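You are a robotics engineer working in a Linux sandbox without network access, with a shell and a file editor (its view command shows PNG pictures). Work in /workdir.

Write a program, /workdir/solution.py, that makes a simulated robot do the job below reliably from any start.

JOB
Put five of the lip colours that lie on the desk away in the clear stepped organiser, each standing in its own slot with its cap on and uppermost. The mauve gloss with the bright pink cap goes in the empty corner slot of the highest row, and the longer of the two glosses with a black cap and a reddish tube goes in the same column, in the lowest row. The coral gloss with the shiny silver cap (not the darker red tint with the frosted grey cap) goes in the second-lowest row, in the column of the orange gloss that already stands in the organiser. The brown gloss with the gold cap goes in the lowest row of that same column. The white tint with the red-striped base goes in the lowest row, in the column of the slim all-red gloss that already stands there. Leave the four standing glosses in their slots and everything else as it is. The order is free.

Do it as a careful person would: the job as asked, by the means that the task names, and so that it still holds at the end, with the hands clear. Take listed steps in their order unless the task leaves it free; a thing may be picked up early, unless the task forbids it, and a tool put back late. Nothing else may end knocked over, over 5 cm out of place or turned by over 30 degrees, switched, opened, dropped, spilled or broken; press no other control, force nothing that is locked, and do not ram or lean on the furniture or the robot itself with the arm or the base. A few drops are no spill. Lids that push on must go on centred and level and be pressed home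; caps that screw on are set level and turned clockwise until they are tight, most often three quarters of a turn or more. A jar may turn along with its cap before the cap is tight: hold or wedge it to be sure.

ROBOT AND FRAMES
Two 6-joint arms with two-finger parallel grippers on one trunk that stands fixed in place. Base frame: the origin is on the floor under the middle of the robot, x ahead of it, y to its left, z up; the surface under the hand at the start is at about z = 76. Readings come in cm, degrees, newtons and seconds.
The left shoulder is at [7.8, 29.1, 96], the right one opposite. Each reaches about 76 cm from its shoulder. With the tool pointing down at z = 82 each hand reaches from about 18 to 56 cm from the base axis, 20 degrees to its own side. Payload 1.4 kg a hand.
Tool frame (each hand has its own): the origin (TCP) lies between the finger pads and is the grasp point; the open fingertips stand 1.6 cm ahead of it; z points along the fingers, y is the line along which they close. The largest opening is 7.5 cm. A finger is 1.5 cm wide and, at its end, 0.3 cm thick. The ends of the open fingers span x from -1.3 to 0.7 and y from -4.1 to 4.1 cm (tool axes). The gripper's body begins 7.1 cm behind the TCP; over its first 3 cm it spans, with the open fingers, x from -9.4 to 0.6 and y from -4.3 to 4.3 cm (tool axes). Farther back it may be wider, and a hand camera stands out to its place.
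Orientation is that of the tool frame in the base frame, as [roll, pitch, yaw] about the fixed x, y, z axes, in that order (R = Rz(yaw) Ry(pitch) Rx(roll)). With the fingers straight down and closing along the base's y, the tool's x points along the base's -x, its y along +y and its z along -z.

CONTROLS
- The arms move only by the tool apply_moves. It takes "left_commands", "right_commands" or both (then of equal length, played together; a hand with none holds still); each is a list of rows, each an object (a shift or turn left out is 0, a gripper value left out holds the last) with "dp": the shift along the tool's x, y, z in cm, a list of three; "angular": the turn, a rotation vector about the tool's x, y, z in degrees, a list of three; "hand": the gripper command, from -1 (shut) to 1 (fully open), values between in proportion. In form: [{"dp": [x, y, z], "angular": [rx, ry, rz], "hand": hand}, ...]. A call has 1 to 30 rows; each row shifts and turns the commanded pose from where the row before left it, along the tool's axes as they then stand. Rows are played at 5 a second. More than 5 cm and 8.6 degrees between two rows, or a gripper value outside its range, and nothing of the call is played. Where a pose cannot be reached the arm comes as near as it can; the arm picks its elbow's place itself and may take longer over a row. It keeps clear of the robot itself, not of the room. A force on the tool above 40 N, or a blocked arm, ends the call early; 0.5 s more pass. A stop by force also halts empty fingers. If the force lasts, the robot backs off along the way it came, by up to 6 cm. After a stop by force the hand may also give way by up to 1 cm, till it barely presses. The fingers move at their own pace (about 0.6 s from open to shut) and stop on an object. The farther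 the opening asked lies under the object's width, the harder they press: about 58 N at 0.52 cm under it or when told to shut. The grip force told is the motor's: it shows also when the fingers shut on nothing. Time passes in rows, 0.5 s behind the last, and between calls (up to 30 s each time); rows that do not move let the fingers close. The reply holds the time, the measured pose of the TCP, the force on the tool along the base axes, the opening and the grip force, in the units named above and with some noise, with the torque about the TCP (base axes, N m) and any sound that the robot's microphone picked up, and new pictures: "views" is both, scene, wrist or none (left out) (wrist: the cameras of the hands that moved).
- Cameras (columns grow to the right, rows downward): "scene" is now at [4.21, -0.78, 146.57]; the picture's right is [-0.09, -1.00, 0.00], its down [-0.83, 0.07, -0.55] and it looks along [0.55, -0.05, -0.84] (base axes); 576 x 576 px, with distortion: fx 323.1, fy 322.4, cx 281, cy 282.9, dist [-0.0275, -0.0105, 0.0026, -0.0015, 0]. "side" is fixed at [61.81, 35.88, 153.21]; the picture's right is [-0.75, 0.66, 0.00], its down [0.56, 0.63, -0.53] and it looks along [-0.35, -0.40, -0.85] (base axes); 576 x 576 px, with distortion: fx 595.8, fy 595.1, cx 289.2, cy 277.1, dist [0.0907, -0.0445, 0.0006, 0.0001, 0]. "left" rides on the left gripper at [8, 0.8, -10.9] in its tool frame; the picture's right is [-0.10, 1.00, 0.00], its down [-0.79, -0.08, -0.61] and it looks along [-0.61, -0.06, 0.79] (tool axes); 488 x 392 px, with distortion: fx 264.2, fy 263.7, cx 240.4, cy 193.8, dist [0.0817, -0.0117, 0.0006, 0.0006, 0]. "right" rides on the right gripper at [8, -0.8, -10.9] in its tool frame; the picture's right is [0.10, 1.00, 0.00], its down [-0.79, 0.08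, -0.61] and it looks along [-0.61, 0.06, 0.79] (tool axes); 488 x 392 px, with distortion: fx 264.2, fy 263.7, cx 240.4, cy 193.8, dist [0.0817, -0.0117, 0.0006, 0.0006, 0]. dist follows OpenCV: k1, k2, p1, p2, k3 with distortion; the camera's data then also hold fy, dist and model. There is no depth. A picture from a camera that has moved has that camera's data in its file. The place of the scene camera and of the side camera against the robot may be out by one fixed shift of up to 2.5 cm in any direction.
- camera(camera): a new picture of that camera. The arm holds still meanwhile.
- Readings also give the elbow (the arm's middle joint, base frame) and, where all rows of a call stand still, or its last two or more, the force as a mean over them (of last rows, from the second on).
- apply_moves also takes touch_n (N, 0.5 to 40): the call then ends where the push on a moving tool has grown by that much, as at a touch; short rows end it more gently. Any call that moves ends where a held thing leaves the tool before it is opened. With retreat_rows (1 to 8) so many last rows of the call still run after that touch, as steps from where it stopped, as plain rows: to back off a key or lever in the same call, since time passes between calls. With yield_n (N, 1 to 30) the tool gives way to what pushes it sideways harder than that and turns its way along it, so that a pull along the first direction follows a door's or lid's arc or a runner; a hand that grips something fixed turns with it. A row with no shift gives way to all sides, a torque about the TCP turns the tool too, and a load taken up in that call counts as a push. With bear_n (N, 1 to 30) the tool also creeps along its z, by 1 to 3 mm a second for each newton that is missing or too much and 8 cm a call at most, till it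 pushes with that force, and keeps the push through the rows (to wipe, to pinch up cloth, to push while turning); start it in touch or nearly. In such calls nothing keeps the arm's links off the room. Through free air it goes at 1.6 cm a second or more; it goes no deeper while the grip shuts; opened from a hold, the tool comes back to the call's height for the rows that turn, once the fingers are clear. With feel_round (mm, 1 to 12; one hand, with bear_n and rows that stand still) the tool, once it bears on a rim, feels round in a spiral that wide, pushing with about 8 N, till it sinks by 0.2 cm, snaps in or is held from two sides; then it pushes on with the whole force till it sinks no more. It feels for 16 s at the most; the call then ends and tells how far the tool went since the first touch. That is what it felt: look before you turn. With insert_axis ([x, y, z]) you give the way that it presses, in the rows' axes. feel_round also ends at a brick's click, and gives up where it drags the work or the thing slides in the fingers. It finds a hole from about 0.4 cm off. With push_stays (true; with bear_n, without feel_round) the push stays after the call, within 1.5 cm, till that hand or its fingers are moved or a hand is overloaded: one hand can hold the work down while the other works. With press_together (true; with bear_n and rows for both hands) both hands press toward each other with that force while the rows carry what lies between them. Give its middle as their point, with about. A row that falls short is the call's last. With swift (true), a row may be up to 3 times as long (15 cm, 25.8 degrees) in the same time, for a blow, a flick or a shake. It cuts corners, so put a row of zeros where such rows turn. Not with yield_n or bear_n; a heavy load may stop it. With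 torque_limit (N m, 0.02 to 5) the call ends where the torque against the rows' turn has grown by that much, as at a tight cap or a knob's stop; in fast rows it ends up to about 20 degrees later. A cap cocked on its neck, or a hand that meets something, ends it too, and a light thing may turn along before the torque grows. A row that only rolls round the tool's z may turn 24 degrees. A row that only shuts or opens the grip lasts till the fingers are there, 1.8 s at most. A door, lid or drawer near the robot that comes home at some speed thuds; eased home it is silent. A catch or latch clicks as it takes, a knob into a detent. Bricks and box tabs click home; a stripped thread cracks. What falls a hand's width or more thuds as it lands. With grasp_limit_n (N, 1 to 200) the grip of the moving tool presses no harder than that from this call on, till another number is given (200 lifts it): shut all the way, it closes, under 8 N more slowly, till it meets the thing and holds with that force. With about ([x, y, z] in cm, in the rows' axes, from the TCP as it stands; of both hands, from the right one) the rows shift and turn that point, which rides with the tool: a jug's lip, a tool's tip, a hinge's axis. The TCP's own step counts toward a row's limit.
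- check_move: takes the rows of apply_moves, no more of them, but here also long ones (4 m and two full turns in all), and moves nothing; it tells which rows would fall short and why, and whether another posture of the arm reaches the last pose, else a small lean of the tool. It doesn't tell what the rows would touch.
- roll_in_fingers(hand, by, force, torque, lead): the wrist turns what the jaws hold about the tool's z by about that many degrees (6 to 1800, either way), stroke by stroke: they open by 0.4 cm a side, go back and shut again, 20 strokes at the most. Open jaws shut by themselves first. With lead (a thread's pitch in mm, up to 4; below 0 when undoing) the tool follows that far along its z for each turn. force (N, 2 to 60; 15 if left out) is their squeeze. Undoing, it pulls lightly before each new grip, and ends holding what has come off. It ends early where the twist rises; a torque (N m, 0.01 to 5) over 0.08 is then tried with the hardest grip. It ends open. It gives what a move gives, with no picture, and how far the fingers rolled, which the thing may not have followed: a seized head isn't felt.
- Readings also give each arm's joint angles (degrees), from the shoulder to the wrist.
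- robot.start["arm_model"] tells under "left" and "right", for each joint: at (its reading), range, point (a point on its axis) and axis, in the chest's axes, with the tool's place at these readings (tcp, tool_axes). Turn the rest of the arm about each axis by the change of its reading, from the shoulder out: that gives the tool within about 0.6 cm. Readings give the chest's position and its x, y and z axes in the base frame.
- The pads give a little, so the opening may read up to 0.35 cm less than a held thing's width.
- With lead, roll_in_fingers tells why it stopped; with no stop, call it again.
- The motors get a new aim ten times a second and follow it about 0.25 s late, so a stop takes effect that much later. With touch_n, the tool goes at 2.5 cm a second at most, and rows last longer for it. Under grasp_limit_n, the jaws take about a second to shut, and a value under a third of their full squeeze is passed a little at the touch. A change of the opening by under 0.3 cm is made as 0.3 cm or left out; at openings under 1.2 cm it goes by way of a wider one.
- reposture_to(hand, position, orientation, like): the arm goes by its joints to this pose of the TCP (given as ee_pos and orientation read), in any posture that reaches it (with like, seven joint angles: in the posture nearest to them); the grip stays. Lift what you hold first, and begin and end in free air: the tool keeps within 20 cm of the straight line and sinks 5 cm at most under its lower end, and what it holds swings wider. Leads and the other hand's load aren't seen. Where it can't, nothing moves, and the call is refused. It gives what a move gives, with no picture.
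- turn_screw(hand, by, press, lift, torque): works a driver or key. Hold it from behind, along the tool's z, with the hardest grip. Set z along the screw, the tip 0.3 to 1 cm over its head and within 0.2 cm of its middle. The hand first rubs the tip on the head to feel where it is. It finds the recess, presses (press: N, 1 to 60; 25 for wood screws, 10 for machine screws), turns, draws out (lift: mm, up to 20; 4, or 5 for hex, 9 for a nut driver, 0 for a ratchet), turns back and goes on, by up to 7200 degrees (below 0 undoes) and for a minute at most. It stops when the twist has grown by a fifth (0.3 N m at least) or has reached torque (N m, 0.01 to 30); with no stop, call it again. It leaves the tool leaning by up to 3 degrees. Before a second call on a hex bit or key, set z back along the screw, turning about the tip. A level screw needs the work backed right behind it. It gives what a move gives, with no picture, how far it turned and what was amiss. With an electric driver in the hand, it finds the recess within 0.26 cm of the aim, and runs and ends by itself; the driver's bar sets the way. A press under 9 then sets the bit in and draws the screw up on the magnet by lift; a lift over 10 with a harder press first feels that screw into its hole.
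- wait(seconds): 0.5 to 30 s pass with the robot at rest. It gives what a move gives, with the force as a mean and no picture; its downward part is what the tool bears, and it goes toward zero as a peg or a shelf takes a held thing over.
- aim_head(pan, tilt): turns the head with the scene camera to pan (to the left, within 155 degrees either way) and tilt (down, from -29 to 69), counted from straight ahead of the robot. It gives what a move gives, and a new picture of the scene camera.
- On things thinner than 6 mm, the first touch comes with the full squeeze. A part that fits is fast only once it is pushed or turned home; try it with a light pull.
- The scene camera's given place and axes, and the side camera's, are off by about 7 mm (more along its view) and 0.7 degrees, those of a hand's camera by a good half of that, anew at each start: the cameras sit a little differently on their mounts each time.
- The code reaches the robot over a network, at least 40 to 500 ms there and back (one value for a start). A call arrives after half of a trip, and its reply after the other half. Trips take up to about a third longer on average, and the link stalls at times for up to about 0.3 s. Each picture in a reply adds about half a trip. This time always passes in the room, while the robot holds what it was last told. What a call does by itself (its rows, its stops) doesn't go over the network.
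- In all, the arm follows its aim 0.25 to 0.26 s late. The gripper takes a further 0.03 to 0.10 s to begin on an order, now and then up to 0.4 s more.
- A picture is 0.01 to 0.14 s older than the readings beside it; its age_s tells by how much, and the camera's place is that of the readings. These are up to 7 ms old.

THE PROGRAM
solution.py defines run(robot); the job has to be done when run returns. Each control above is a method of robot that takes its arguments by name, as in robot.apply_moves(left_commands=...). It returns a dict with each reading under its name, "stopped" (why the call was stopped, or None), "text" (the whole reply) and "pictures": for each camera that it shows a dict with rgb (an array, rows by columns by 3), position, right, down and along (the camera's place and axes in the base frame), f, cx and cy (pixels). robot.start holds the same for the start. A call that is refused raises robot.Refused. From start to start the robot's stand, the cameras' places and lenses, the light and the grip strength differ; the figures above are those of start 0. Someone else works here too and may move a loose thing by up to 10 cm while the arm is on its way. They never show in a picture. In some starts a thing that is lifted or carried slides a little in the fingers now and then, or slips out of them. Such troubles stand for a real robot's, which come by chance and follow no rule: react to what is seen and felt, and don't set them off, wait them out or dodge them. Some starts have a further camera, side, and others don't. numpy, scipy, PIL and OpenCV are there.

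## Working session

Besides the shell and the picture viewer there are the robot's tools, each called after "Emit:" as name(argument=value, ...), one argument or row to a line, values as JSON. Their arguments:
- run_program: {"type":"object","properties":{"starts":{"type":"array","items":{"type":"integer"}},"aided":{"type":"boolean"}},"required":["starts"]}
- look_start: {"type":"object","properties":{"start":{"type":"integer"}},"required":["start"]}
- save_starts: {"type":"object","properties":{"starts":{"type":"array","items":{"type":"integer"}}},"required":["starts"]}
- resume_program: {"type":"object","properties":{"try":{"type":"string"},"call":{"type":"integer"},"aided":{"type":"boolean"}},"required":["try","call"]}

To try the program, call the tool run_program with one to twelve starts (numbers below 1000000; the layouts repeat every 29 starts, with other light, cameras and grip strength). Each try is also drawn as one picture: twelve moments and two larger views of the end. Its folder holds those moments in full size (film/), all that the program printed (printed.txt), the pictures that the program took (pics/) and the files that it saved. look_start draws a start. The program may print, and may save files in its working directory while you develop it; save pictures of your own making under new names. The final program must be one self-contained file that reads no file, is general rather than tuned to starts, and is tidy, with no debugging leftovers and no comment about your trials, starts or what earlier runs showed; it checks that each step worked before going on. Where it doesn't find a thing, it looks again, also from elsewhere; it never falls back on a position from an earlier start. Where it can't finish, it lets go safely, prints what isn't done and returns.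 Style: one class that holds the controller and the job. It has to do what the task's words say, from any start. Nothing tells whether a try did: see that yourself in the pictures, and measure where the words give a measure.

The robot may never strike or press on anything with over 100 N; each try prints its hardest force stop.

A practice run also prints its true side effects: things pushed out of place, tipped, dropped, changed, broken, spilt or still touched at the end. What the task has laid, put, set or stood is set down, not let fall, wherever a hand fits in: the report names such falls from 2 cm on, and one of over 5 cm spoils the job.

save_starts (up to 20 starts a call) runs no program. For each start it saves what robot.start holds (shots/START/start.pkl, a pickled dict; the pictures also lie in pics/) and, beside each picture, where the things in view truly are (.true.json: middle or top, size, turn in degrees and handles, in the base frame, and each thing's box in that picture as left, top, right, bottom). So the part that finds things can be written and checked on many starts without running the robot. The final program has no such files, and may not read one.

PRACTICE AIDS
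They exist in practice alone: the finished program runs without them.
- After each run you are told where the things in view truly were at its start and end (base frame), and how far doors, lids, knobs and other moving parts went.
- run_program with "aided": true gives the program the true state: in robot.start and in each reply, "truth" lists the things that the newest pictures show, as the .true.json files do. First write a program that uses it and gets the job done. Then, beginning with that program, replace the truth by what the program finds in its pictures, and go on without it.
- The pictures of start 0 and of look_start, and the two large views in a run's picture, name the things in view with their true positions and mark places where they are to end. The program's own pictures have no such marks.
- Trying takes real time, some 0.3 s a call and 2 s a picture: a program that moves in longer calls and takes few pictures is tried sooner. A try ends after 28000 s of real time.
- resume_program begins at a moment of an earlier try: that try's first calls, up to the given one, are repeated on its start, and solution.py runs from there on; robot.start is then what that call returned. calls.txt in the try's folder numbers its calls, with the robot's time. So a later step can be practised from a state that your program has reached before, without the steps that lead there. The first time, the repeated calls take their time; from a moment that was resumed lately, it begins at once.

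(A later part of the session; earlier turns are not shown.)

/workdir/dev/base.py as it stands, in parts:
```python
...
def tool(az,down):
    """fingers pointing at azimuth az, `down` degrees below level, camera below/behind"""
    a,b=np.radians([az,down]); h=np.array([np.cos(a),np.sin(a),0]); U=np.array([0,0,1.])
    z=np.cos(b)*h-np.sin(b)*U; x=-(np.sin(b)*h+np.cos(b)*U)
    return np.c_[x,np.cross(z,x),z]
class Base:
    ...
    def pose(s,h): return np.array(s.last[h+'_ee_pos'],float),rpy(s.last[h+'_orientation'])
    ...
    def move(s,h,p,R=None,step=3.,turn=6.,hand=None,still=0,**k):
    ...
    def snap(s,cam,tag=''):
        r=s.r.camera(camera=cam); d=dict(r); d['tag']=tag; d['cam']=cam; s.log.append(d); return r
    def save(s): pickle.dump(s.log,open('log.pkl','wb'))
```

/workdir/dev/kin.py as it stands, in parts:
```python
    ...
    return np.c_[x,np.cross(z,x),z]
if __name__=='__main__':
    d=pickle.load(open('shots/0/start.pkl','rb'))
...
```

Emit:
run_program(
  starts=[0],
  aided=true,
)

```text
start 0: the program ran to its end; ended at 42 s after 40 calls; force stops 0; side effects: none; picture: runs/003_start0/film.png
truly, at the start (base frame, cm): pink-cap lip gloss middle [32.6, 16.0, 76.7], turned -90.0 degrees; back row first slot top [63.6, 7.5, 78.7], turned -91.0 degrees; silver-cap lip gloss middle [31.2, -8.0, 76.8], turned -90.0 degrees; second row sixth slot top [58.3, -4.9, 77.1], turned -91.0 degrees; long red black-cap lip gloss middle [31.4, 8.0, 76.8], turned -90.0 degrees; front row first slot top [56.1, 7.7, 76.3], turned -91.0 degrees; red-striped lip tint middle [31.8, 0.0, 76.9], turned -90.0 degrees; front row fourth slot top [55.9, 0.2, 76.3], turned -91.0 degrees; gold-cap lip gloss middle [32.6, -16.0,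 76.8], turned -90.0 degrees; front row sixth slot top [55.8, -4.8, 76.3], turned -91.0 degrees; gold-cap lip gloss cap middle [34.8, -16.0, 76.8], turned -90.0 degrees; silver-cap lip gloss cap middle [33.9, -8.0, 76.8], turned -90.0 degrees; pink-cap lip gloss cap middle [35.5, 16.0, 76.7], turned -90.0 degrees; long red black-cap lip gloss cap middle [33.9, 8.0, 76.8], turned -90.0 degrees; red-striped lip tint cap middle [34.7, 0.0, 76.9], turned -90.0 degrees; purple lip cream middle [48.1, -7.3, 76.8], turned -13.0 degrees
truly, at the end (base frame, cm): pink-cap lip gloss middle [32.6, 16.0, 76.7], turned -90.0 degrees; back row first slot top [63.6, 7.5, 78.7], turned -91.0 degrees; silver-cap lip gloss middle [31.2, -8.0, 76.8], turned -90.0 degrees; second row sixth slot top [58.3, -4.9, 77.1], turned -91.0 degrees; long red black-cap lip gloss middle [31.4, 8.0, 76.8], turned -90.0 degrees; front row first slot top [56.1, 7.7, 76.3], turned -91.0 degrees; red-striped lip tint middle [31.8, 0.0, 76.9], turned -90.0 degrees; front row fourth slot top [55.9, 0.2, 76.3], turned -91.0 degrees; gold-cap lip gloss middle [32.6, -16.0, 76.8], turned -90.0 degrees; front row sixth slot top [55.8, -4.8, 76.3], turned -91.0 degrees; long red black-cap lip gloss cap middle [33.9, 8.0, 76.8], turned -90.0 degrees; pink-cap lip gloss cap middle [35.5, 16.0, 76.7], turned -90.0 degrees; black lipstick middle [46.8, 8.5, 77.0], turned -166.0 degrees; purple lip cream middle [48.1, -7.3, 76.8], turned -13.0 degrees; lilac-cap lip gloss cap middle [51.1, -9.9, 76.9], turned 22.0 degrees; black lipstick cap middle [47.5, 5.4, 77.0], turned -166.0 degrees
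truly, parts that move: teal hair claw jaw turns from 0 (shut) to 50 (open) degrees: -0 at the start, -0 to -0 on the way, -0 at the end; maroon hair claw jaw turns from 0 (shut) to 50 (open) degrees: -0 at the start, -0 to -0 on the way, -0 at the end
9, -0.5, -0.3] q [-22.1, -4.7, 0.0, 109.3, 75.4, 90.3, -2.0] open 7.49
left t 12.6 cmd [25.4 38.  98. ] err [-0.31  0.01 -0.12] rot [ 0.2  0.3 -0. ] F [-2.1, -0.9, -2.6] q [-22.1, -4.5, 0.0, 109.2, 75.4, 90.3, -2.1] open 7.49
left t 13.5 cmd [25.5 38.  98. ] err [-0.28  0.04 -0.11] rot [ 0.2  0.2 -0. ] F [-2.1, -1.2, -1.1] q [-22.1, -4.2, 0.0, 108.9, 75.4, 90.3, -2.0] open 7.49
left t 14.4 cmd [25.6 38.  98. ] err [-0.37  0.04 -0.1 ] rot [ 0.2  0.2 -0. ] F [-3.1, -0.6, -0.8] q [-22.1, -4.2, 0.0, 108.9, 75.4, 90.3, -2.1] open 7.49
left t 15.3 cmd [25.7 38.  98. ] err [-0.34  0.04 -0.07] rot [ 0.2  0.2 -0. ] F [-1.9, -1.2, -1.8] q [-21.9, -4.0, 0.0, 108.6, 75.4, 90.3, -1.9] open 7.49
left t 16.2 cmd [25.8 38.  98. ] err [-0.4   0.04 -0.05] rot [0.3 0.1 0. ] F [-3.8, -0.4, -2.2] q [-21.9, -3.9, 0.0, 108.5, 75.4, 90.3, -1.9] open 7.49
left t 19.4 cmd [40.  8. 90.] err [0.11 0.21 0.21] rot [-0.3 -0.4 -0.1] F [-9.5, 7.1, -0.9] q [29.5, 39.8, 0.0, 68.6, 71.2, 89.9, 29.4] open 7.49
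left t 21.0 cmd [38.  8. 82.] err [0.39 0.07 0.47] rot [-0.4 -0.5 -0. ] F [1.3, 0.2, 2.8] q [30.7, 40.7, 0.0, 85.2, 53.5, 89.9, 30.7] open 7.49
left t 22.7 cmd [38.  8. 92.] err [-0.02  0.1  -0.63] rot [ 0.5  1.  -0.1] F [-0.1, 0.1, -2.7] q [31.0, 36.7, 0.0, 71.3, 73.2, 89.9, 30.9] open 7.49
left t 24.0 cmd [58.  3. 94.] err [-13.96   3.32  -0.96] rot [ 0.1  3.3 14.1] F [-7.3, 3.9, -2.4] q [29.7, 54.5, 0.0, 35.9, 87.7, 90.1, 23.8] open 7.49
left t 25.8 cmd [58. 10. 92.] err [-15.75   3.13  -1.61] rot [ 0.8  4.  13.9] F [4.6, -3.5, 0.6] q [24.7, 24.4, 0.0, 91.6, 48.0, 91.6, 8.6] open 7.49
left t 27.9 cmd [56. 18. 90.] err [-17.62   2.68  -1.3 ] rot [ 0.8  3.5 13.9] F [-0.2, -0.7, -1.3] q [14.4, 13.2, 0.0, 110.6, 42.6, 79.2, -30.0] open 7.49
left t 30.6 cmd [56.  8. 90.] err [-15.22   2.97  -0.76] rot [ 0.2  2.9 13.5] F [1.3, 0.9, 2.4] q [36.0, 4.5, 0.0, 134.3, -7.1, 112.6, 19.5] open 7.49
right t 34.8 cmd [ 52. -12.  96.] err [ 0.12 -0.19  0.25] rot [ 0.2 -0.4 -0.4] F [-14.0, -3.8, -4.8] q [20.2, 46.8, 0.0, 42.5, 72.7, 80.3, -28.0] open 7.49
right t 37.0 cmd [46. -8. 96.] err [ 0.14 -0.15 -0.45] rot [-0.4  0.7 -0.3] F [10.1, 2.8, 3.3] q [23.9, 31.6, 0.0, 70.4, 60.8, 65.6, -52.0] open 7.49
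left t 39.3 cmd [56.  8. 90.] err [-15.28   2.88  -0.9 ] rot [ 0.1  3.  13.6] F [0.4, 0.4, 2.0] q [36.2, 4.6, 0.0, 134.5, -7.4, 112.8, 19.8] open 1.54
right t 41.2 cmd [ 46. -10.  92.] err [-0.08  0.02 -0.51] rot [-0.6  0.8 -0.2] F [6.9, 1.3, -0.4] q [16.4, 27.2, 0.0, 90.4, 43.1, 49.2, -60.9] open 7.49
```

```bash
cd /workdir; head -40 runs/003_start0/printed.txt | cut -c1-200; ls runs/003_start0 runs/003_start0/pics | head -60; sed -n 1,45p runs/003_start0/calls.txt | cut -c1-160
```

```text
left t 2.2 cmd [25. 38. 98.] err [-0.04  0.08  0.03] rot [ 0.5 -0.2  0.1] F [0.6, -1.8, 1.3] q [-22.2, -5.2, 0.0, 109.4, 75.3, 90.4, -2.1] open 7.49
right t 4.5 cmd [ 25. -38.  98.] err [ 0.2  -0.01  0.18] rot [-0.4 -0.4  0.1] F [0.2, 0.8, 0.7] q [-22.1, -4.8, 0.0, 108.7, 75.6, 90.1, -2.2] open 7.49
time_s: 5.8
left_ee_pos: [24.95, 38.08, 98.02]
left_orientation: [179.6, 0.4, -159.9]
left_contact_force: [1.4, -0.2, 2.3]
left_wrist_torque: [0.0, 0.02, 0.05]
left_opening: 7.49
left_grasp_force: 0.1
left_joint angles: [-22.2, -5.2, 0.0, 109.5, 75.4, 90.4, -2.1]
left_elbow: [5.62, 29.9, 122.3]
right_ee_pos: [25.19, -38.01, 98.19]
right_orientation: [-179.8, 0.4, 160.1]
right_contact_force: [0.9, 0.0, 1.0]
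right_wrist_torque: [-0.01, 0.03, -0.05]
right_opening: 7.49
right_grasp_force: 0.0
right_joint angles: [-22.1, -4.8, 0.0, 108.7, 75.7, 90.2, -2.1]
right_elbow: [5.8, -29.9, 122.3]
chest position: [0.01, 0.01, 96.0]
chest axes: [[1.0, 0.0, 0.0], [0.0, 1.0, 0.0], [0.0, 0.0, 1.0]]
head pan, tilt: [0.0, 55.1]
left t 7.3 cmd [25. 38. 98.] err [-0.05  0.08  0.02] rot [ 0.5 -0.2  0.1] F [0.9, -0.9, 0.8] q [-22.2, -5.2, 0.0, 109.5, 75.4, 90.4, -2.1] open 7.49
left t 8.2 cmd [25. 38. 98.] err [-0.06  0.08  0.02] rot [ 0.5 -0.1  0.1] F [0.9, -0.1, 1.1] q [-22.2, -5.2, 0.0, 109.5, 75.4, 90.4, -2.1] open 7.49
left t 9.1 cmd [25. 38. 98.] err [-0.06  0.08  0.01] rot [ 0.5 -0.1  0.1] F [0.6, -0.9, 0.6] q [-22.2, -5.2, 0.0, 109.5, 75.4, 90.4, -2.1] open 7.49
left t 10.0 cmd [25.1 38.  98. ] err [-0.15  0.05  0.01] rot [ 0.5 -0.1  0.1] F [-0.9, -0.3, 1.0] q [-22.2, -5.2, 0.0, 109.5, 75.4, 90.4, -2.1] open 7.49
left t 10.9 cmd [25.2 38.  98. ] err [-0.22  0.03 -0.08] rot [0.2 0.1 0.1] F [-2.8, -3.0, -2.5] q [-22.3, -4.9, 0.0, 109.4, 75.4, 90.2, -2.1] open 7.49
left t 11.7 cmd [25.3 38.  98. ] err [-0.24 -0.03 -0.08] rot [0.3 0.1 0. ] F [-1.9, -0.5, -0.3] q [-22.1, -4.7, 0.0, 109.3, 75.4, 90.3, -2.0] open 7.49
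left t 12.6 cmd [25.4 38.  98. ] err [-0.31  0.01 -0.12] rot [ 0.2  0.3 -0. ] F [-2.1, -0.9, -2.6] q [-22.1, -4.5, 0.0, 109.2, 75.4, 90.3, -2.1] open 7.49
left t 13.5 cmd [25.5 38.  98. ] err [-0.28  0.04 -0.11] rot [ 0.2  0.2 -0. ] F [-2.1, -1.2, -1.1] q [-22.1, -4.2, 0.0, 108.9, 75.4, 90.3, -2.0] open 7.49
left t 14.4 cmd [25.6 38.  98. ] err [-0.37  0.04 -0.1 ] rot [ 0.2  0.2 -0. ] F [-3.1, -0.6, -0.8] q [-22.1, -4.2, 0.0, 108.9, 75.4, 90.3, -2.1] open 7.49
left t 15.3 cmd [25.7 38.  98. ] err [-0.34  0.04 -0.07] rot [ 0.2  0.2 -0. ] F [-1.9, -1.2, -1.8] q [-21.9, -4.0, 0.0, 108.6, 75.4, 90.3, -1.9] open 7.49
left t 16.2 cmd [25.8 38.  98. ] err [-0.4   0.04 -0.05] rot [0.3 0.1 0. ] F [-3.8, -0.4, -2.2] q [-21.9, -3.9, 0.0, 108.5, 75.4, 90.3, -1.9] open 7.49
left t 19.4 cmd [40.  8. 90.] err [0.11 0.21 0.21] rot [-0.3 -0.4 -0.1] F [-9.5, 7.1, -0.9] q [29.5, 39.8, 0.0, 68.6, 71.2, 89.9, 29.4] open 7.49
left t 21.0 cmd [38.  8. 82.] err [0.39 0.07 0.47] rot [-0.4 -0.5 -0. ] F [1.3, 0.2, 2.8] q [30.7, 40.7, 0.0, 85.2, 53.5, 89.9, 30.7] open 7.49
left t 22.7 cmd [38.  8. 92.] err [-0.02  0.1  -0.63] rot [ 0.5  1.  -0.1] F [-0.1, 0.1, -2.7] q [31.0, 36.7, 0.0, 71.3, 73.2, 89.9, 30.9] open 7.49
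left t 24.0 cmd [58.  3. 94.] err [-13.96   3.32  -0.96] rot [ 0.1  3.3 14.1] F [-7.3, 3.9, -2.4] q [29.7, 54.5, 0.0, 35.9, 87.7, 90.1, 23.8] open 7.49
left t 25.8 cmd [58. 10. 92.] err [-15.75   3.13  -1.61] rot [ 0.8  4.  13.9] F [4.6, -3.5, 0.6] q [24.7, 24.4, 0.0, 91.6, 48.0, 91.6, 8.6] open 7.49
left t 27.9 cmd [56. 18. 90.] err [-17.62   2.68  -1.3 ] rot [ 0.8  3.5 13.9] F [-0.2, -0.7, -1.3] q [14.4, 13.2, 0.0, 110.6, 42.6, 79.2, -30.0] open 7.49
left t 30.6 cmd [56.  8. 90.] err [-15.22   2.97  -0.76] rot [ 0.2  2.9 13.5] F [1.3, 0.9, 2.4] q [36.0, 4.5, 0.0, 134.3, -7.1, 112.6, 19.5] open 7.49
runs/003_start0:
calls.txt
film
film.png
log.pkl
pics
printed.txt
solution.py

runs/003_start0/pics:
000_left.json
000_left.png
000_right.json
000_right.png
000_scene.json
000_scene.png
000_side.json
000_side.png
003_scene.json
003_scene.png
004_scene.json
004_scene.png
005_side.json
005_side.png
020_left.json
020_left.png
022_left.json
022_left.png
025_left.json
025_left.png
028_left.json
028_left.png
030_left.json
030_left.png
032_left.json
032_left.png
033_scene.json
033_scene.png
034_side.json
034_side.png
036_right.json
036_right.png
039_right.json
039_right.png
041_right.json
041_right.png
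042_left.json
042_left.png
044_right.json
044_right.png
1 2.2 s apply_moves
2 4.5 s apply_moves
3 5.8 s aim_head
4 6.0 s camera
5 6.3 s camera
6 7.3 s apply_moves
7 8.2 s apply_moves
8 9.1 s apply_moves
9 10.0 s apply_moves
10 10.9 s apply_moves
11 11.7 s apply_moves
12 12.6 s apply_moves
13 13.5 s apply_moves
14 14.4 s apply_moves
15 15.3 s apply_moves
16 16.2 s apply_moves
17 19.4 s apply_moves
18 19.6 s camera
19 21.0 s apply_moves
20 21.2 s camera
21 22.7 s apply_moves
22 24.0 s apply_moves
23 24.2 s camera
24 25.8 s apply_moves
25 26.0 s camera
26 27.9 s apply_moves
27 28.0 s camera
28 30.6 s apply_moves
29 30.8 s camera
30 31.1 s camera
31 31.3 s camera
32 34.8 s apply_moves
33 35.0 s camera
34 37.0 s apply_moves
35 37.2 s camera
36 39.3 s apply_moves
37 39.5 s camera
38 39.8 s camera
39 41.2 s apply_moves
40 41.4 s camera
```

```bash
cd /workdir; cat > dev/sheet.py <<'E'
import pickle,sys,numpy as np,cv2
def sheet(ims,cols,path,scale=1,gain=1.0):
    h=max(i.shape[0] for i in ims); w=max(i.shape[1] for i in ims)
    rows=(len(ims)+cols-1)//cols
    M=np.zeros((rows*h,cols*w,3),np.uint8)
    for k,i in enumerate(ims):
        i=np.clip(i.astype(float)*gain,0,255).astype(np.uint8)
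        M[k//cols*h:k//cols*h+i.shape[0],k%cols*w:k%cols*w+i.shape[1]]=i
        cv2.putText(M,str(k),(k%cols*w+3,k//cols*h+14),0,0.5,(255,255,0),1)
    if scale!=1: M=cv2.resize(M,None,fx=scale,fy=scale,interpolation=cv2.INTER_CUBIC if scale>1 else cv2.INTER_AREA)
    cv2.imwrite(path,M[...,::-1])
if __name__=='__main__':
    L=pickle.load(open(sys.argv[1],'rb'))
    idx=eval(sys.argv[2]); cols=int(sys.argv[3]); sc=float(sys.argv[4]) if len(sys.argv)>4 else 1
    sheet([L[i]['pictures'][L[i]['cam']]['rgb'] for i in idx],cols,'viz/a.png',sc,1.4)
E
python3 -c "
import pickle
L=pickle.load(open('runs/003_start0/log.pkl','rb'))
for i,l in enumerate(L): print(i,l['cam'],l['tag'])
print(L[3].keys()); print(L[3]['text'])
"; python3 dev/sheet.py runs/003_start0/log.pkl "[2,3,4,10,11,12,13,14,7]" 3
```

```text
0 scene survey
1 side 
2 left tubes
3 left tubes
4 left org
5 left org
6 left org
7 left org
8 scene 
9 side 
10 right obs
11 right obs
12 right obs
13 left closed
14 right obs
dict_keys(['stopped', 'text', 'taken', 'truth', 'pictures', 'tag', 'cam'])
taken
```

View /workdir/viz/a.png

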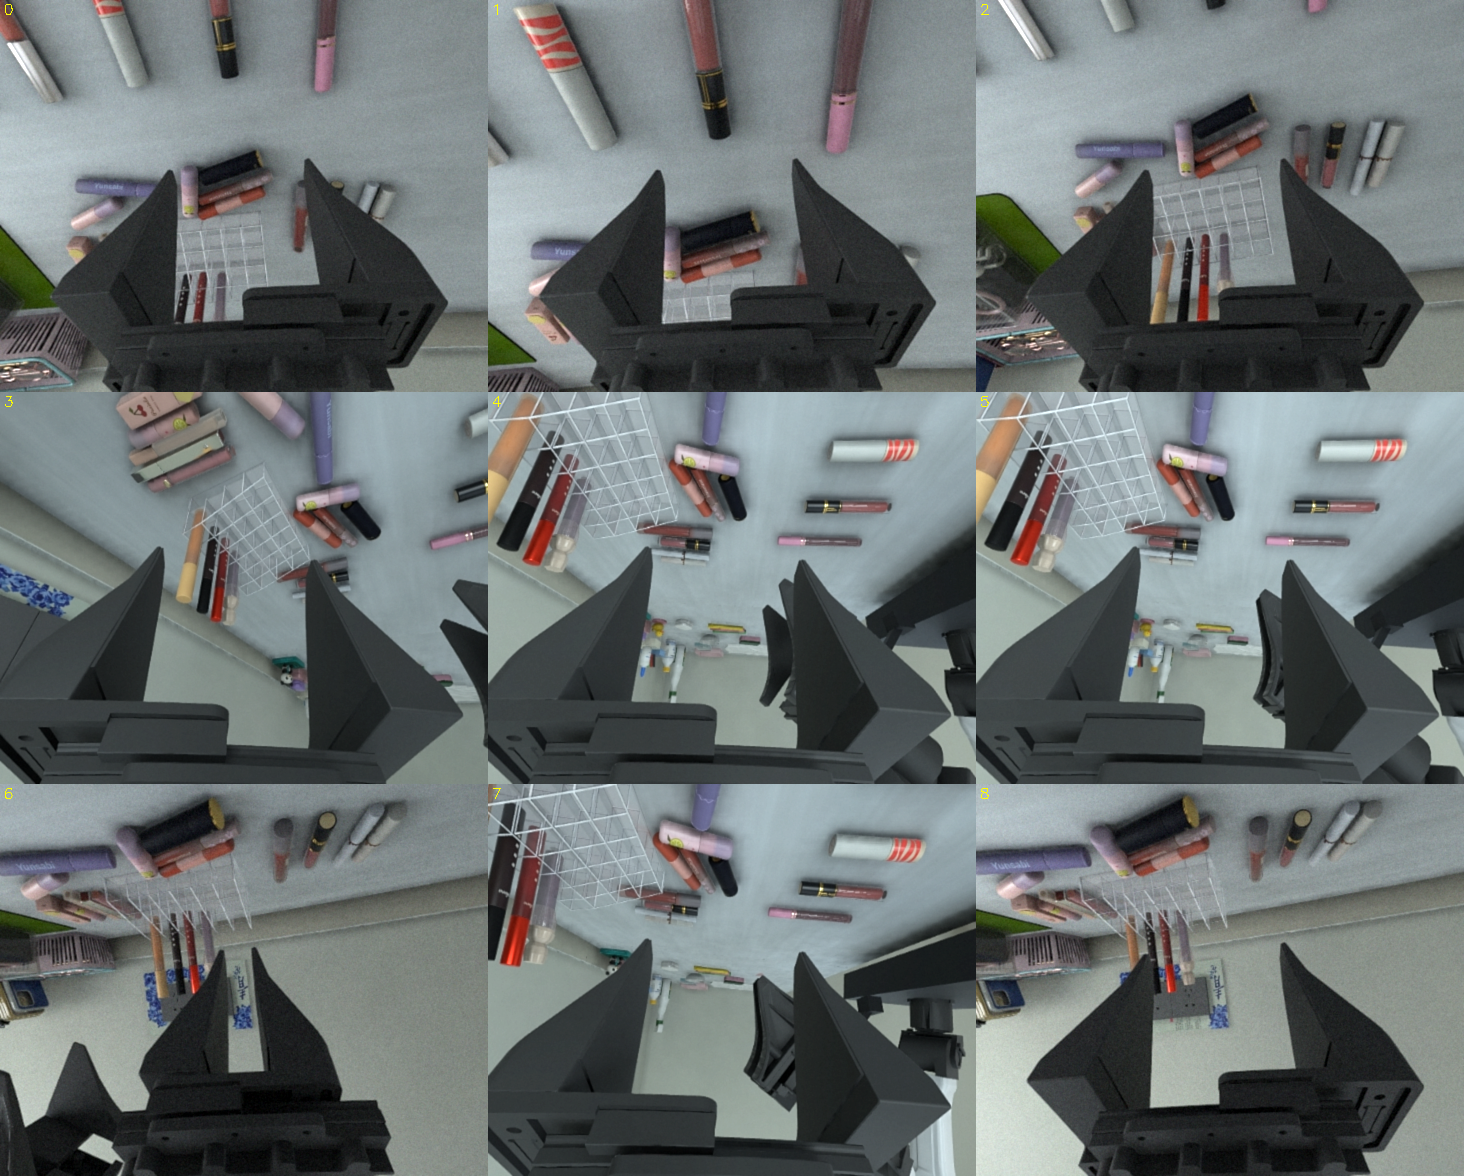

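```bash
cd /workdir; python3 - <<'E'
import pickle,cv2,numpy as np,sys
sys.path.insert(0,'dev')
from sheet import sheet
L=pickle.load(open('runs/003_start0/log.pkl','rb'))
def im(i): return L[i]['pictures'][L[i]['cam']]['rgb']
def z(a,s): return cv2.resize(a[::-1,::-1].copy(),None,fx=s,fy=s,interpolation=cv2.INTER_CUBIC)
sheet([z(im(11)[0:190,0:230],3.4),z(im(10)[55:245,135:365],3.4),z(im(7)[50:220,70:300],3.4),z(im(4)[130:320,130:360],3.4)],2,'viz/a.png',1,1.4)
for i in (10,11): print({k:v for k,v in L[i]['pictures']['right'].items() if k!='rgb'})
ims=[]
for s in range(8):
    d=pickle.load(open(f'shots/{s}/start.pkl','rb'))
    for c in('left','right'): ims.append(d['pictures'][c]['rgb'])
sheet(ims,4,'viz/b.png',0.7,1.4)
E
```

```text
{'position': array([ 45.41, -21.24, 103.71]), 'right': array([-0.8181,  0.5739, -0.0363]), 'down': array([0.2784, 0.4506, 0.8482]), 'along': array([ 0.5032,  0.6838, -0.5284]), 'f': 264.2, 'cx': 240.4, 'cy': 193.8, 'fy': 263.7, 'dist': array([ 0.0817, -0.0117,  0.0006,  0.0006,  0.    ]), 'model': 'radial', 'age_s': 0.024}
{'position': array([ 44.76, -20.34, 101.05]), 'right': array([-0.995 ,  0.0923, -0.0372]), 'down': array([0.0016, 0.3888, 0.9213]), 'along': array([ 0.0996,  0.9167, -0.387 ]), 'f': 264.2, 'cx': 240.4, 'cy': 193.8, 'fy': 263.7, 'dist': array([ 0.0817, -0.0117,  0.0006,  0.0006,  0.    ]), 'model': 'radial', 'age_s': 0.044}
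```

View /workdir/viz/a.png

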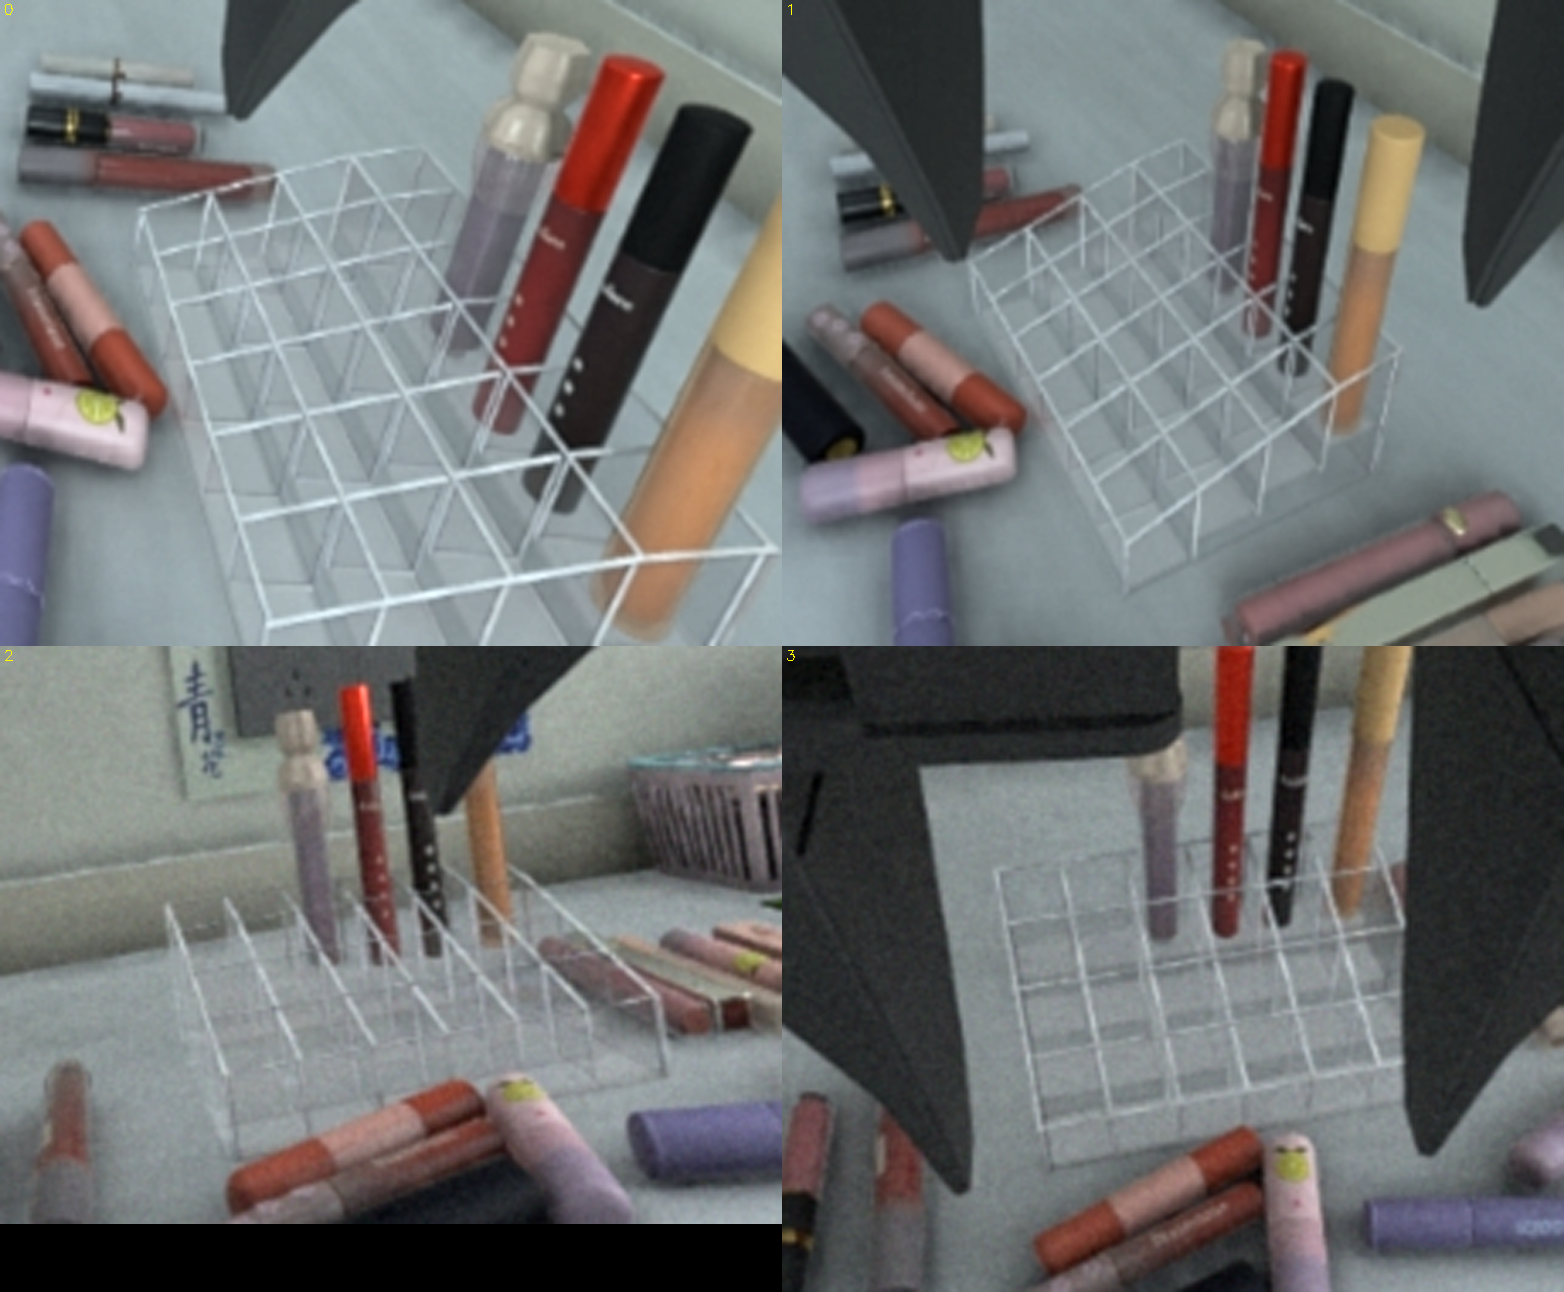

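View /workdir/viz/b.png

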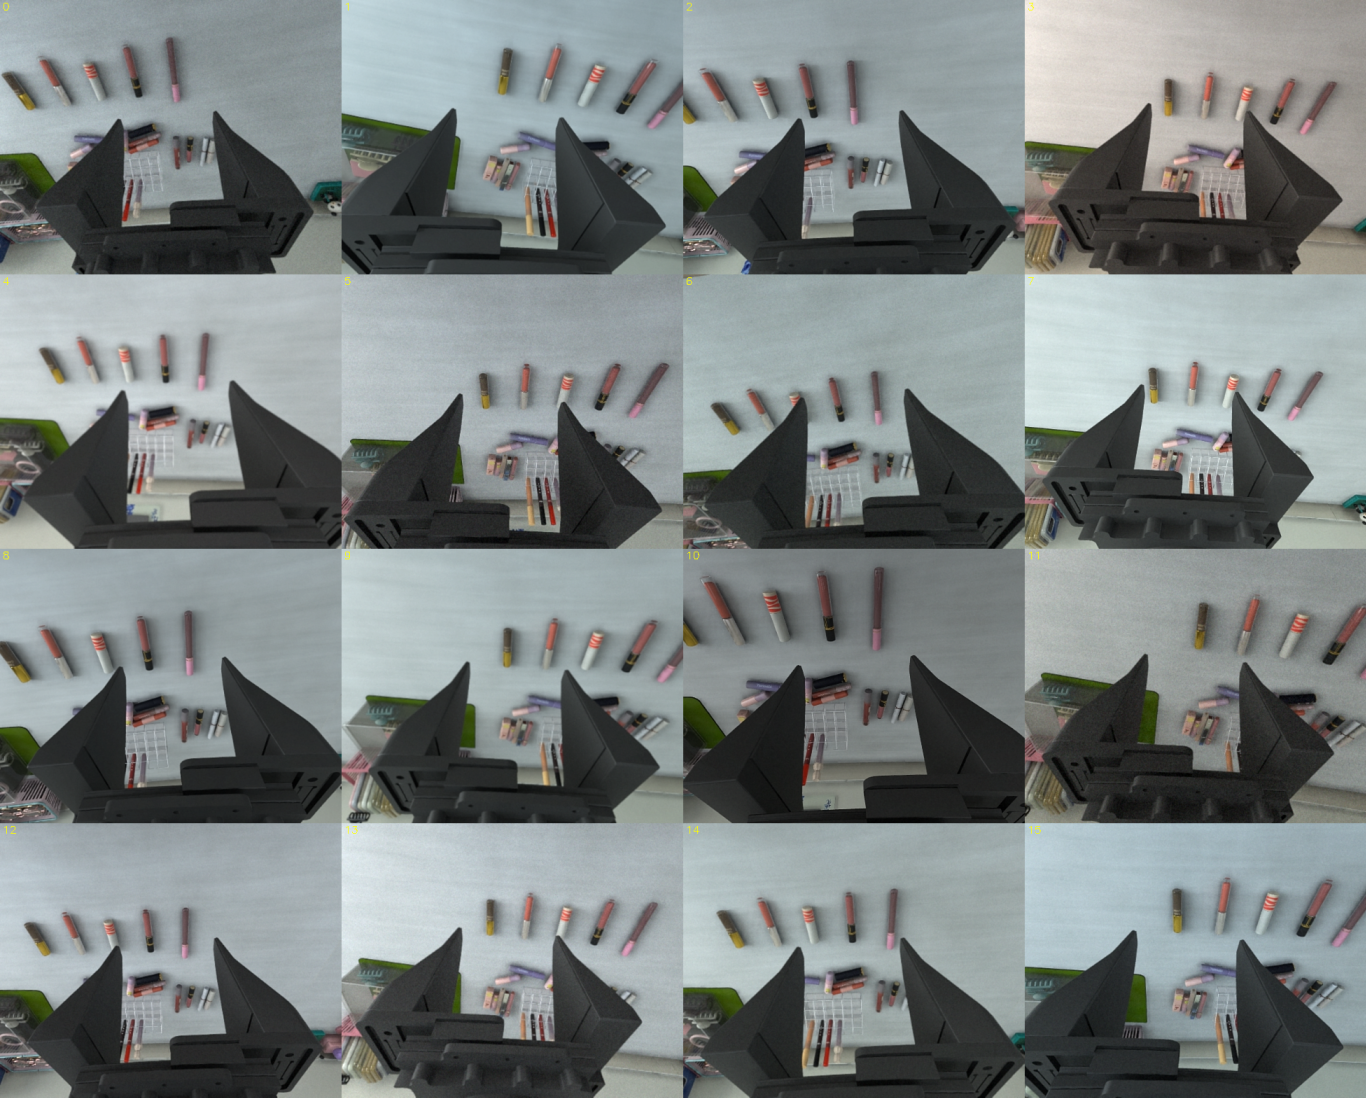

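```bash
cd /workdir
cat >> dev/base.py <<'E'
UP=np.array([0,0,1.])
def unit(v): return v/np.linalg.norm(v)
class Kin:
    def __init__(s,m,chest):
        idx=[0,1,3,4,5,6]
        pt=np.array(m['point'])[idx]+chest; ax=np.array(m['axis'])[idx]
        s.rng=np.array(m['range'])[idx]
        p=np.array(m['tcp'])+chest; R=np.array(m['tool_axes']).T
        W=pt[5]+ax[5]*((pt[4]-pt[5])@ax[5])
        s.W=R.T@(W-p); s.base=pt[0]; s.sh=np.array([np.linalg.norm((pt[1]-pt[0])[:2]),pt[1][2]-pt[0][2]])
        s.L=[np.linalg.norm(pt[2]-pt[1]),np.linalg.norm(pt[3]-pt[2]),np.linalg.norm(W-pt[3])]
        s.sign=np.array([np.sign(ax[0][2]),1,1,1,np.sign(ax[4]@np.cross(R[:,2],ax[1])),np.sign(ax[5]@R[:,2])])
        s.zero=0; s.zero=np.array(m['at'])[idx]-s.ik(p,R)
    def ik(s,p,R):
        W=p+R@s.W-s.base; az=np.arctan2(W[1],W[0]); h=np.array([np.cos(az),np.sin(az),0]); n=np.cross(UP,h)
        z=R[:,2]; pit=np.arctan2(-z[2],z@h); d=np.cos(pit)*h-np.sin(pit)*UP
        r,u=np.array([W@h,W[2]])-s.sh-s.L[2]*np.array([np.cos(pit),-np.sin(pit)])
        a,b=s.L[:2]; c=(r*r+u*u-a*a-b*b)/(2*a*b)
        if abs(c)>1: return np.full(6,np.nan)
        bend=np.arccos(c); up=-np.arctan2(u,r)-np.arctan2(b*np.sin(bend),a+b*c)
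        k=np.cross(d,n); side=np.arcsin(z@n); x0=-k
        roll=np.arctan2(np.cross(x0,R[:,0])@z,x0@R[:,0])
        return s.zero+s.sign*np.degrees([az,up,bend,pit-up-bend,side,roll])
    def margin(s,p,R):
        q=s.ik(p,R)
        if np.isnan(q[0]): return -99
        return min((q-s.rng[:,0]).min(),(s.rng[:,1]-q).min(),q[2]-s.zero[2]-10)
def lookpose(cam,target,tilt_in_view=18,roll=0):
    """tool pose that puts the camera at cam with target `tilt_in_view` deg above the picture's middle"""
    d=np.array(target,float)-cam; az=np.degrees(np.arctan2(d[1],d[0])); dn=np.degrees(np.arctan2(-d[2],np.hypot(*d[:2])))
    R=tool(az,dn+37.6-tilt_in_view)
    return np.array(cam)-R@[8,0,-10.9],R
E
python3 - <<'E'
import sys; sys.path.insert(0,'dev')
from base import *
np.set_printoptions(precision=1,suppress=True,linewidth=200)
d=pickle.load(open('shots/0/start.pkl','rb'))
K={h:Kin(d['arm_model'][h],np.array(d['chest position'])) for h in('left','right')}
for h,k in K.items(): print(k.W,k.sh,k.L,k.sign,k.zero)
print(K['right'].ik(np.array([46.14,-8.15,95.55]),tool(80,60)),'[23.9, 31.6, 0.0, 70.4, 60.8, 65.6, -52.0]')
print(K['left'].ik(np.array([40.78,10.97,89.24]),tool(-6.5,38)),'[36.0, 4.5, 0.0, 134.3, -7.1, 112.6, 19.5]')
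# observer feasibility
for T in ([56,7.7,80],[63.6,7.5,83],[66,7.7,80],[73.6,7.5,83],[68.6,12.5,83]):
  print(T)
  for az in (30,45,60,75,90):
    row=[]
    for el in (25,35,45,55):
        ok=[D for D in range(18,50) if K['right'].margin(*lookpose(np.array(T)-D*tool(az,el)[:,2],T))>4]
        row.append(f"{el}:{min(ok) if ok else None}")
    print('  ',az,row)
# staging
for x,y in ((30,25),(33,28),(36,28),(40,28),(33,20),(36,15),(33,35)):
    print(x,y,[(a,int(K['left'].margin(np.array([x,y,78.]),tool(a,125)))) for a in range(-90,100,20)])
E
```

```text
[ -4.4   0.  -16.6] [2.  4.1] [np.float64(26.40241276853311), np.float64(25.225663519519163), np.float64(7.400905688946881)] [-1.  1.  1.  1.  1. -1.] [ -0.   90.   13.7 -13.8  90.   -0. ]
[ -4.4   0.  -16.6] [2.  4.1] [np.float64(26.403388040173926), np.float64(25.218679584783974), np.float64(7.406792902449966)] [ 1.  1.  1.  1. -1.  1.] [ -0.   90.   13.8 -13.8  90.   -0. ]
[ 23.8  30.8  71.7  59.6  65.5 -52.2] [23.9, 31.6, 0.0, 70.4, 60.8, 65.6, -52.0]
[ 36.2   4.5 134.1  -6.7 113.   19.3] [36.0, 4.5, 0.0, 134.3, -7.1, 112.6, 19.5]
[56, 7.7, 80]
   30 ['25:18', '35:18', '45:28', '55:None']
   45 ['25:18', '35:18', '45:28', '55:None']
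   60 ['25:18', '35:18', '45:32', '55:None']
   75 ['25:18', '35:22', '45:None', '55:None']
   90 ['25:25', '35:None', '45:None', '55:None']
[63.6, 7.5, 83]
   30 ['25:19', '35:28', '45:None', '55:None']
   45 ['25:19', '35:29', '45:None', '55:None']
   60 ['25:22', '35:36', '45:None', '55:None']
   75 ['25:36', '35:None', '45:None', '55:None']
   90 ['25:None', '35:None', '45:None', '55:None']
[66, 7.7, 80]
   30 ['25:20', '35:29', '45:None', '55:None']
   45 ['25:21', '35:30', '45:None', '55:None']
   60 ['25:24', '35:38', '45:None', '55:None']
   75 ['25:None', '35:None', '45:None', '55:None']
   90 ['25:None', '35:None', '45:None', '55:None']
[73.6, 7.5, 83]
   30 ['25:30', '35:45', '45:None', '55:None']
   45 ['25:32', '35:None', '45:None', '55:None']
   60 ['25:43', '35:None', '45:None', '55:None']
   75 ['25:None', '35:None', '45:None', '55:None']
   90 ['25:None', '35:None', '45:None', '55:None']
[68.6, 12.5, 83]
   30 ['25:28', '35:42', '45:None', '55:None']
   45 ['25:28', '35:44', '45:None', '55:None']
   60 ['25:34', '35:None', '45:None', '55:None']
   75 ['25:None', '35:None', '45:None', '55:None']
   90 ['25:None', '35:None', '45:None', '55:None']
30 25 [(-90, 43), (-70, 32), (-50, 24), (-30, 19), (-10, 18), (10, 20), (30, 25), (50, 34), (70, 46), (90, 38)]
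33 28 [(-90, 46), (-70, 33), (-50, 23), (-30, 16), (-10, 13), (10, 14), (30, 19), (50, 27), (70, 38), (90, 49)]
36 28 [(-90, 44), (-70, 29), (-50, 18), (-30, 10), (-10, 7), (10, 7), (30, 13), (50, 22), (70, 34), (90, 51)]
40 28 [(-90, 40), (-70, 23), (-50, 10), (-30, 0), (-10, -4), (10, -3), (30, 3), (50, 14), (70, 29), (90, 47)]
33 20 [(-90, 33), (-70, 22), (-50, 14), (-30, 10), (-10, 10), (10, 14), (30, 22), (50, 34), (70, 49), (90, 36)]
36 15 [(-90, 22), (-70, 9), (-50, 0), (-30, -3), (-10, -1), (10, 6), (30, 17), (50, 32), (70, 46), (90, 23)]
33 35 [(-90, 45), (-70, 42), (-50, 29), (-30, 20), (-10, 14), (10, 12), (30, 14), (50, 20), (70, 29), (90, 41)]
```

```bash
cd /workdir; sed -i "s/d=dict(r); d\['tag'\]=tag/d=dict(r); d['read']={k:v for k,v in s.last.items() if k not in('pictures','truth')}; d['cmd']=dict(s.cmd); d['tag']=tag/" dev/base.py
cat > dev/e2.py <<'E'
def run(robot):
    b=Base(robot); K={h:Kin(robot.start['arm_model'][h],np.array(robot.start['chest position'])) for h in('left','right')}
    T={t['name']:t for t in robot.start['truth']}
    for h in ('left','right'):
        if b.pose(h)[0][2]<90: print('low start',h,b.pose(h))
    b.move('left',[22,40,98],tool(20,90)); b.move('right',[22,-40,98],tool(-20,90))
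    robot.aim_head(pan=0,tilt=55); r=b.snap('scene','survey')
    T={t['name']:t for t in r['truth']}
    O=np.array(T['front row fourth slot']['top'])+[3.7,1.2,3.7]
    def go(h,p,R,tag,**k):
        if K[h].margin(np.array(p,float),R)<3: print('skip',tag); return
        b.move(h,p,R,**k); b.snap(h,tag)
    for h,sg in (('left',1),('right',-1)):
        b.snap(h,'park')
        for az,el,D,tv in ((10,45,30,18),(10,30,22,18),(35,35,26,18),(60,30,26,18),(60,40,32,22),(35,45,34,22),(-15,35,28,18)):
            for D in range(D,50,2):
                p,R=lookpose(O-D*tool(-sg*az,el)[:,2],O,tv)
                if K[h].margin(p,R)>4: break
            go(h,p,R,'org')
        S=np.array(T['front row first slot' if h=='left' else 'front row sixth slot']['top'])
        go(h,S+[-3,0,14],tool(-sg*20,35),'hover')
        go(h,S+[-1,0,10],tool(-sg*20,35),'hover',hand=-0.55)
        go(h,S+[-6,0,16],tool(-sg*20,50),'hover',hand=1)
        names=['pink-cap lip gloss','long red black-cap lip gloss','red-striped lip tint'] if h=='left' else ['gold-cap lip gloss','silver-cap lip gloss','red-striped lip tint']
        for n in names:
            c=np.array(T[n]['centre'])
            go(h,c+[2,0,9],tool(0,85),'tube '+n)
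            go(h,c+[2,0,4],tool(0,88),'tube '+n)
        b.move(h,[30,sg*20,95],tool(0,90))
        b.move(h,[22,sg*40,98],tool(sg*20,90))
    # look at the left hand from the right
    b.move('left',[40,12,95],tool(0,60),hand=-0.5)
    p,R=lookpose(np.array([34,-22,100.]),[33,12,100],16); go('right',p,R,'hand')
    b.snap('scene','hand')
    b.move('left',[40,12,95],tool(0,60),hand=-1,still=4); b.snap('left','shut')
    b.save()
E
cat dev/base.py dev/e2.py > solution.py
```

```text
(no output)
```

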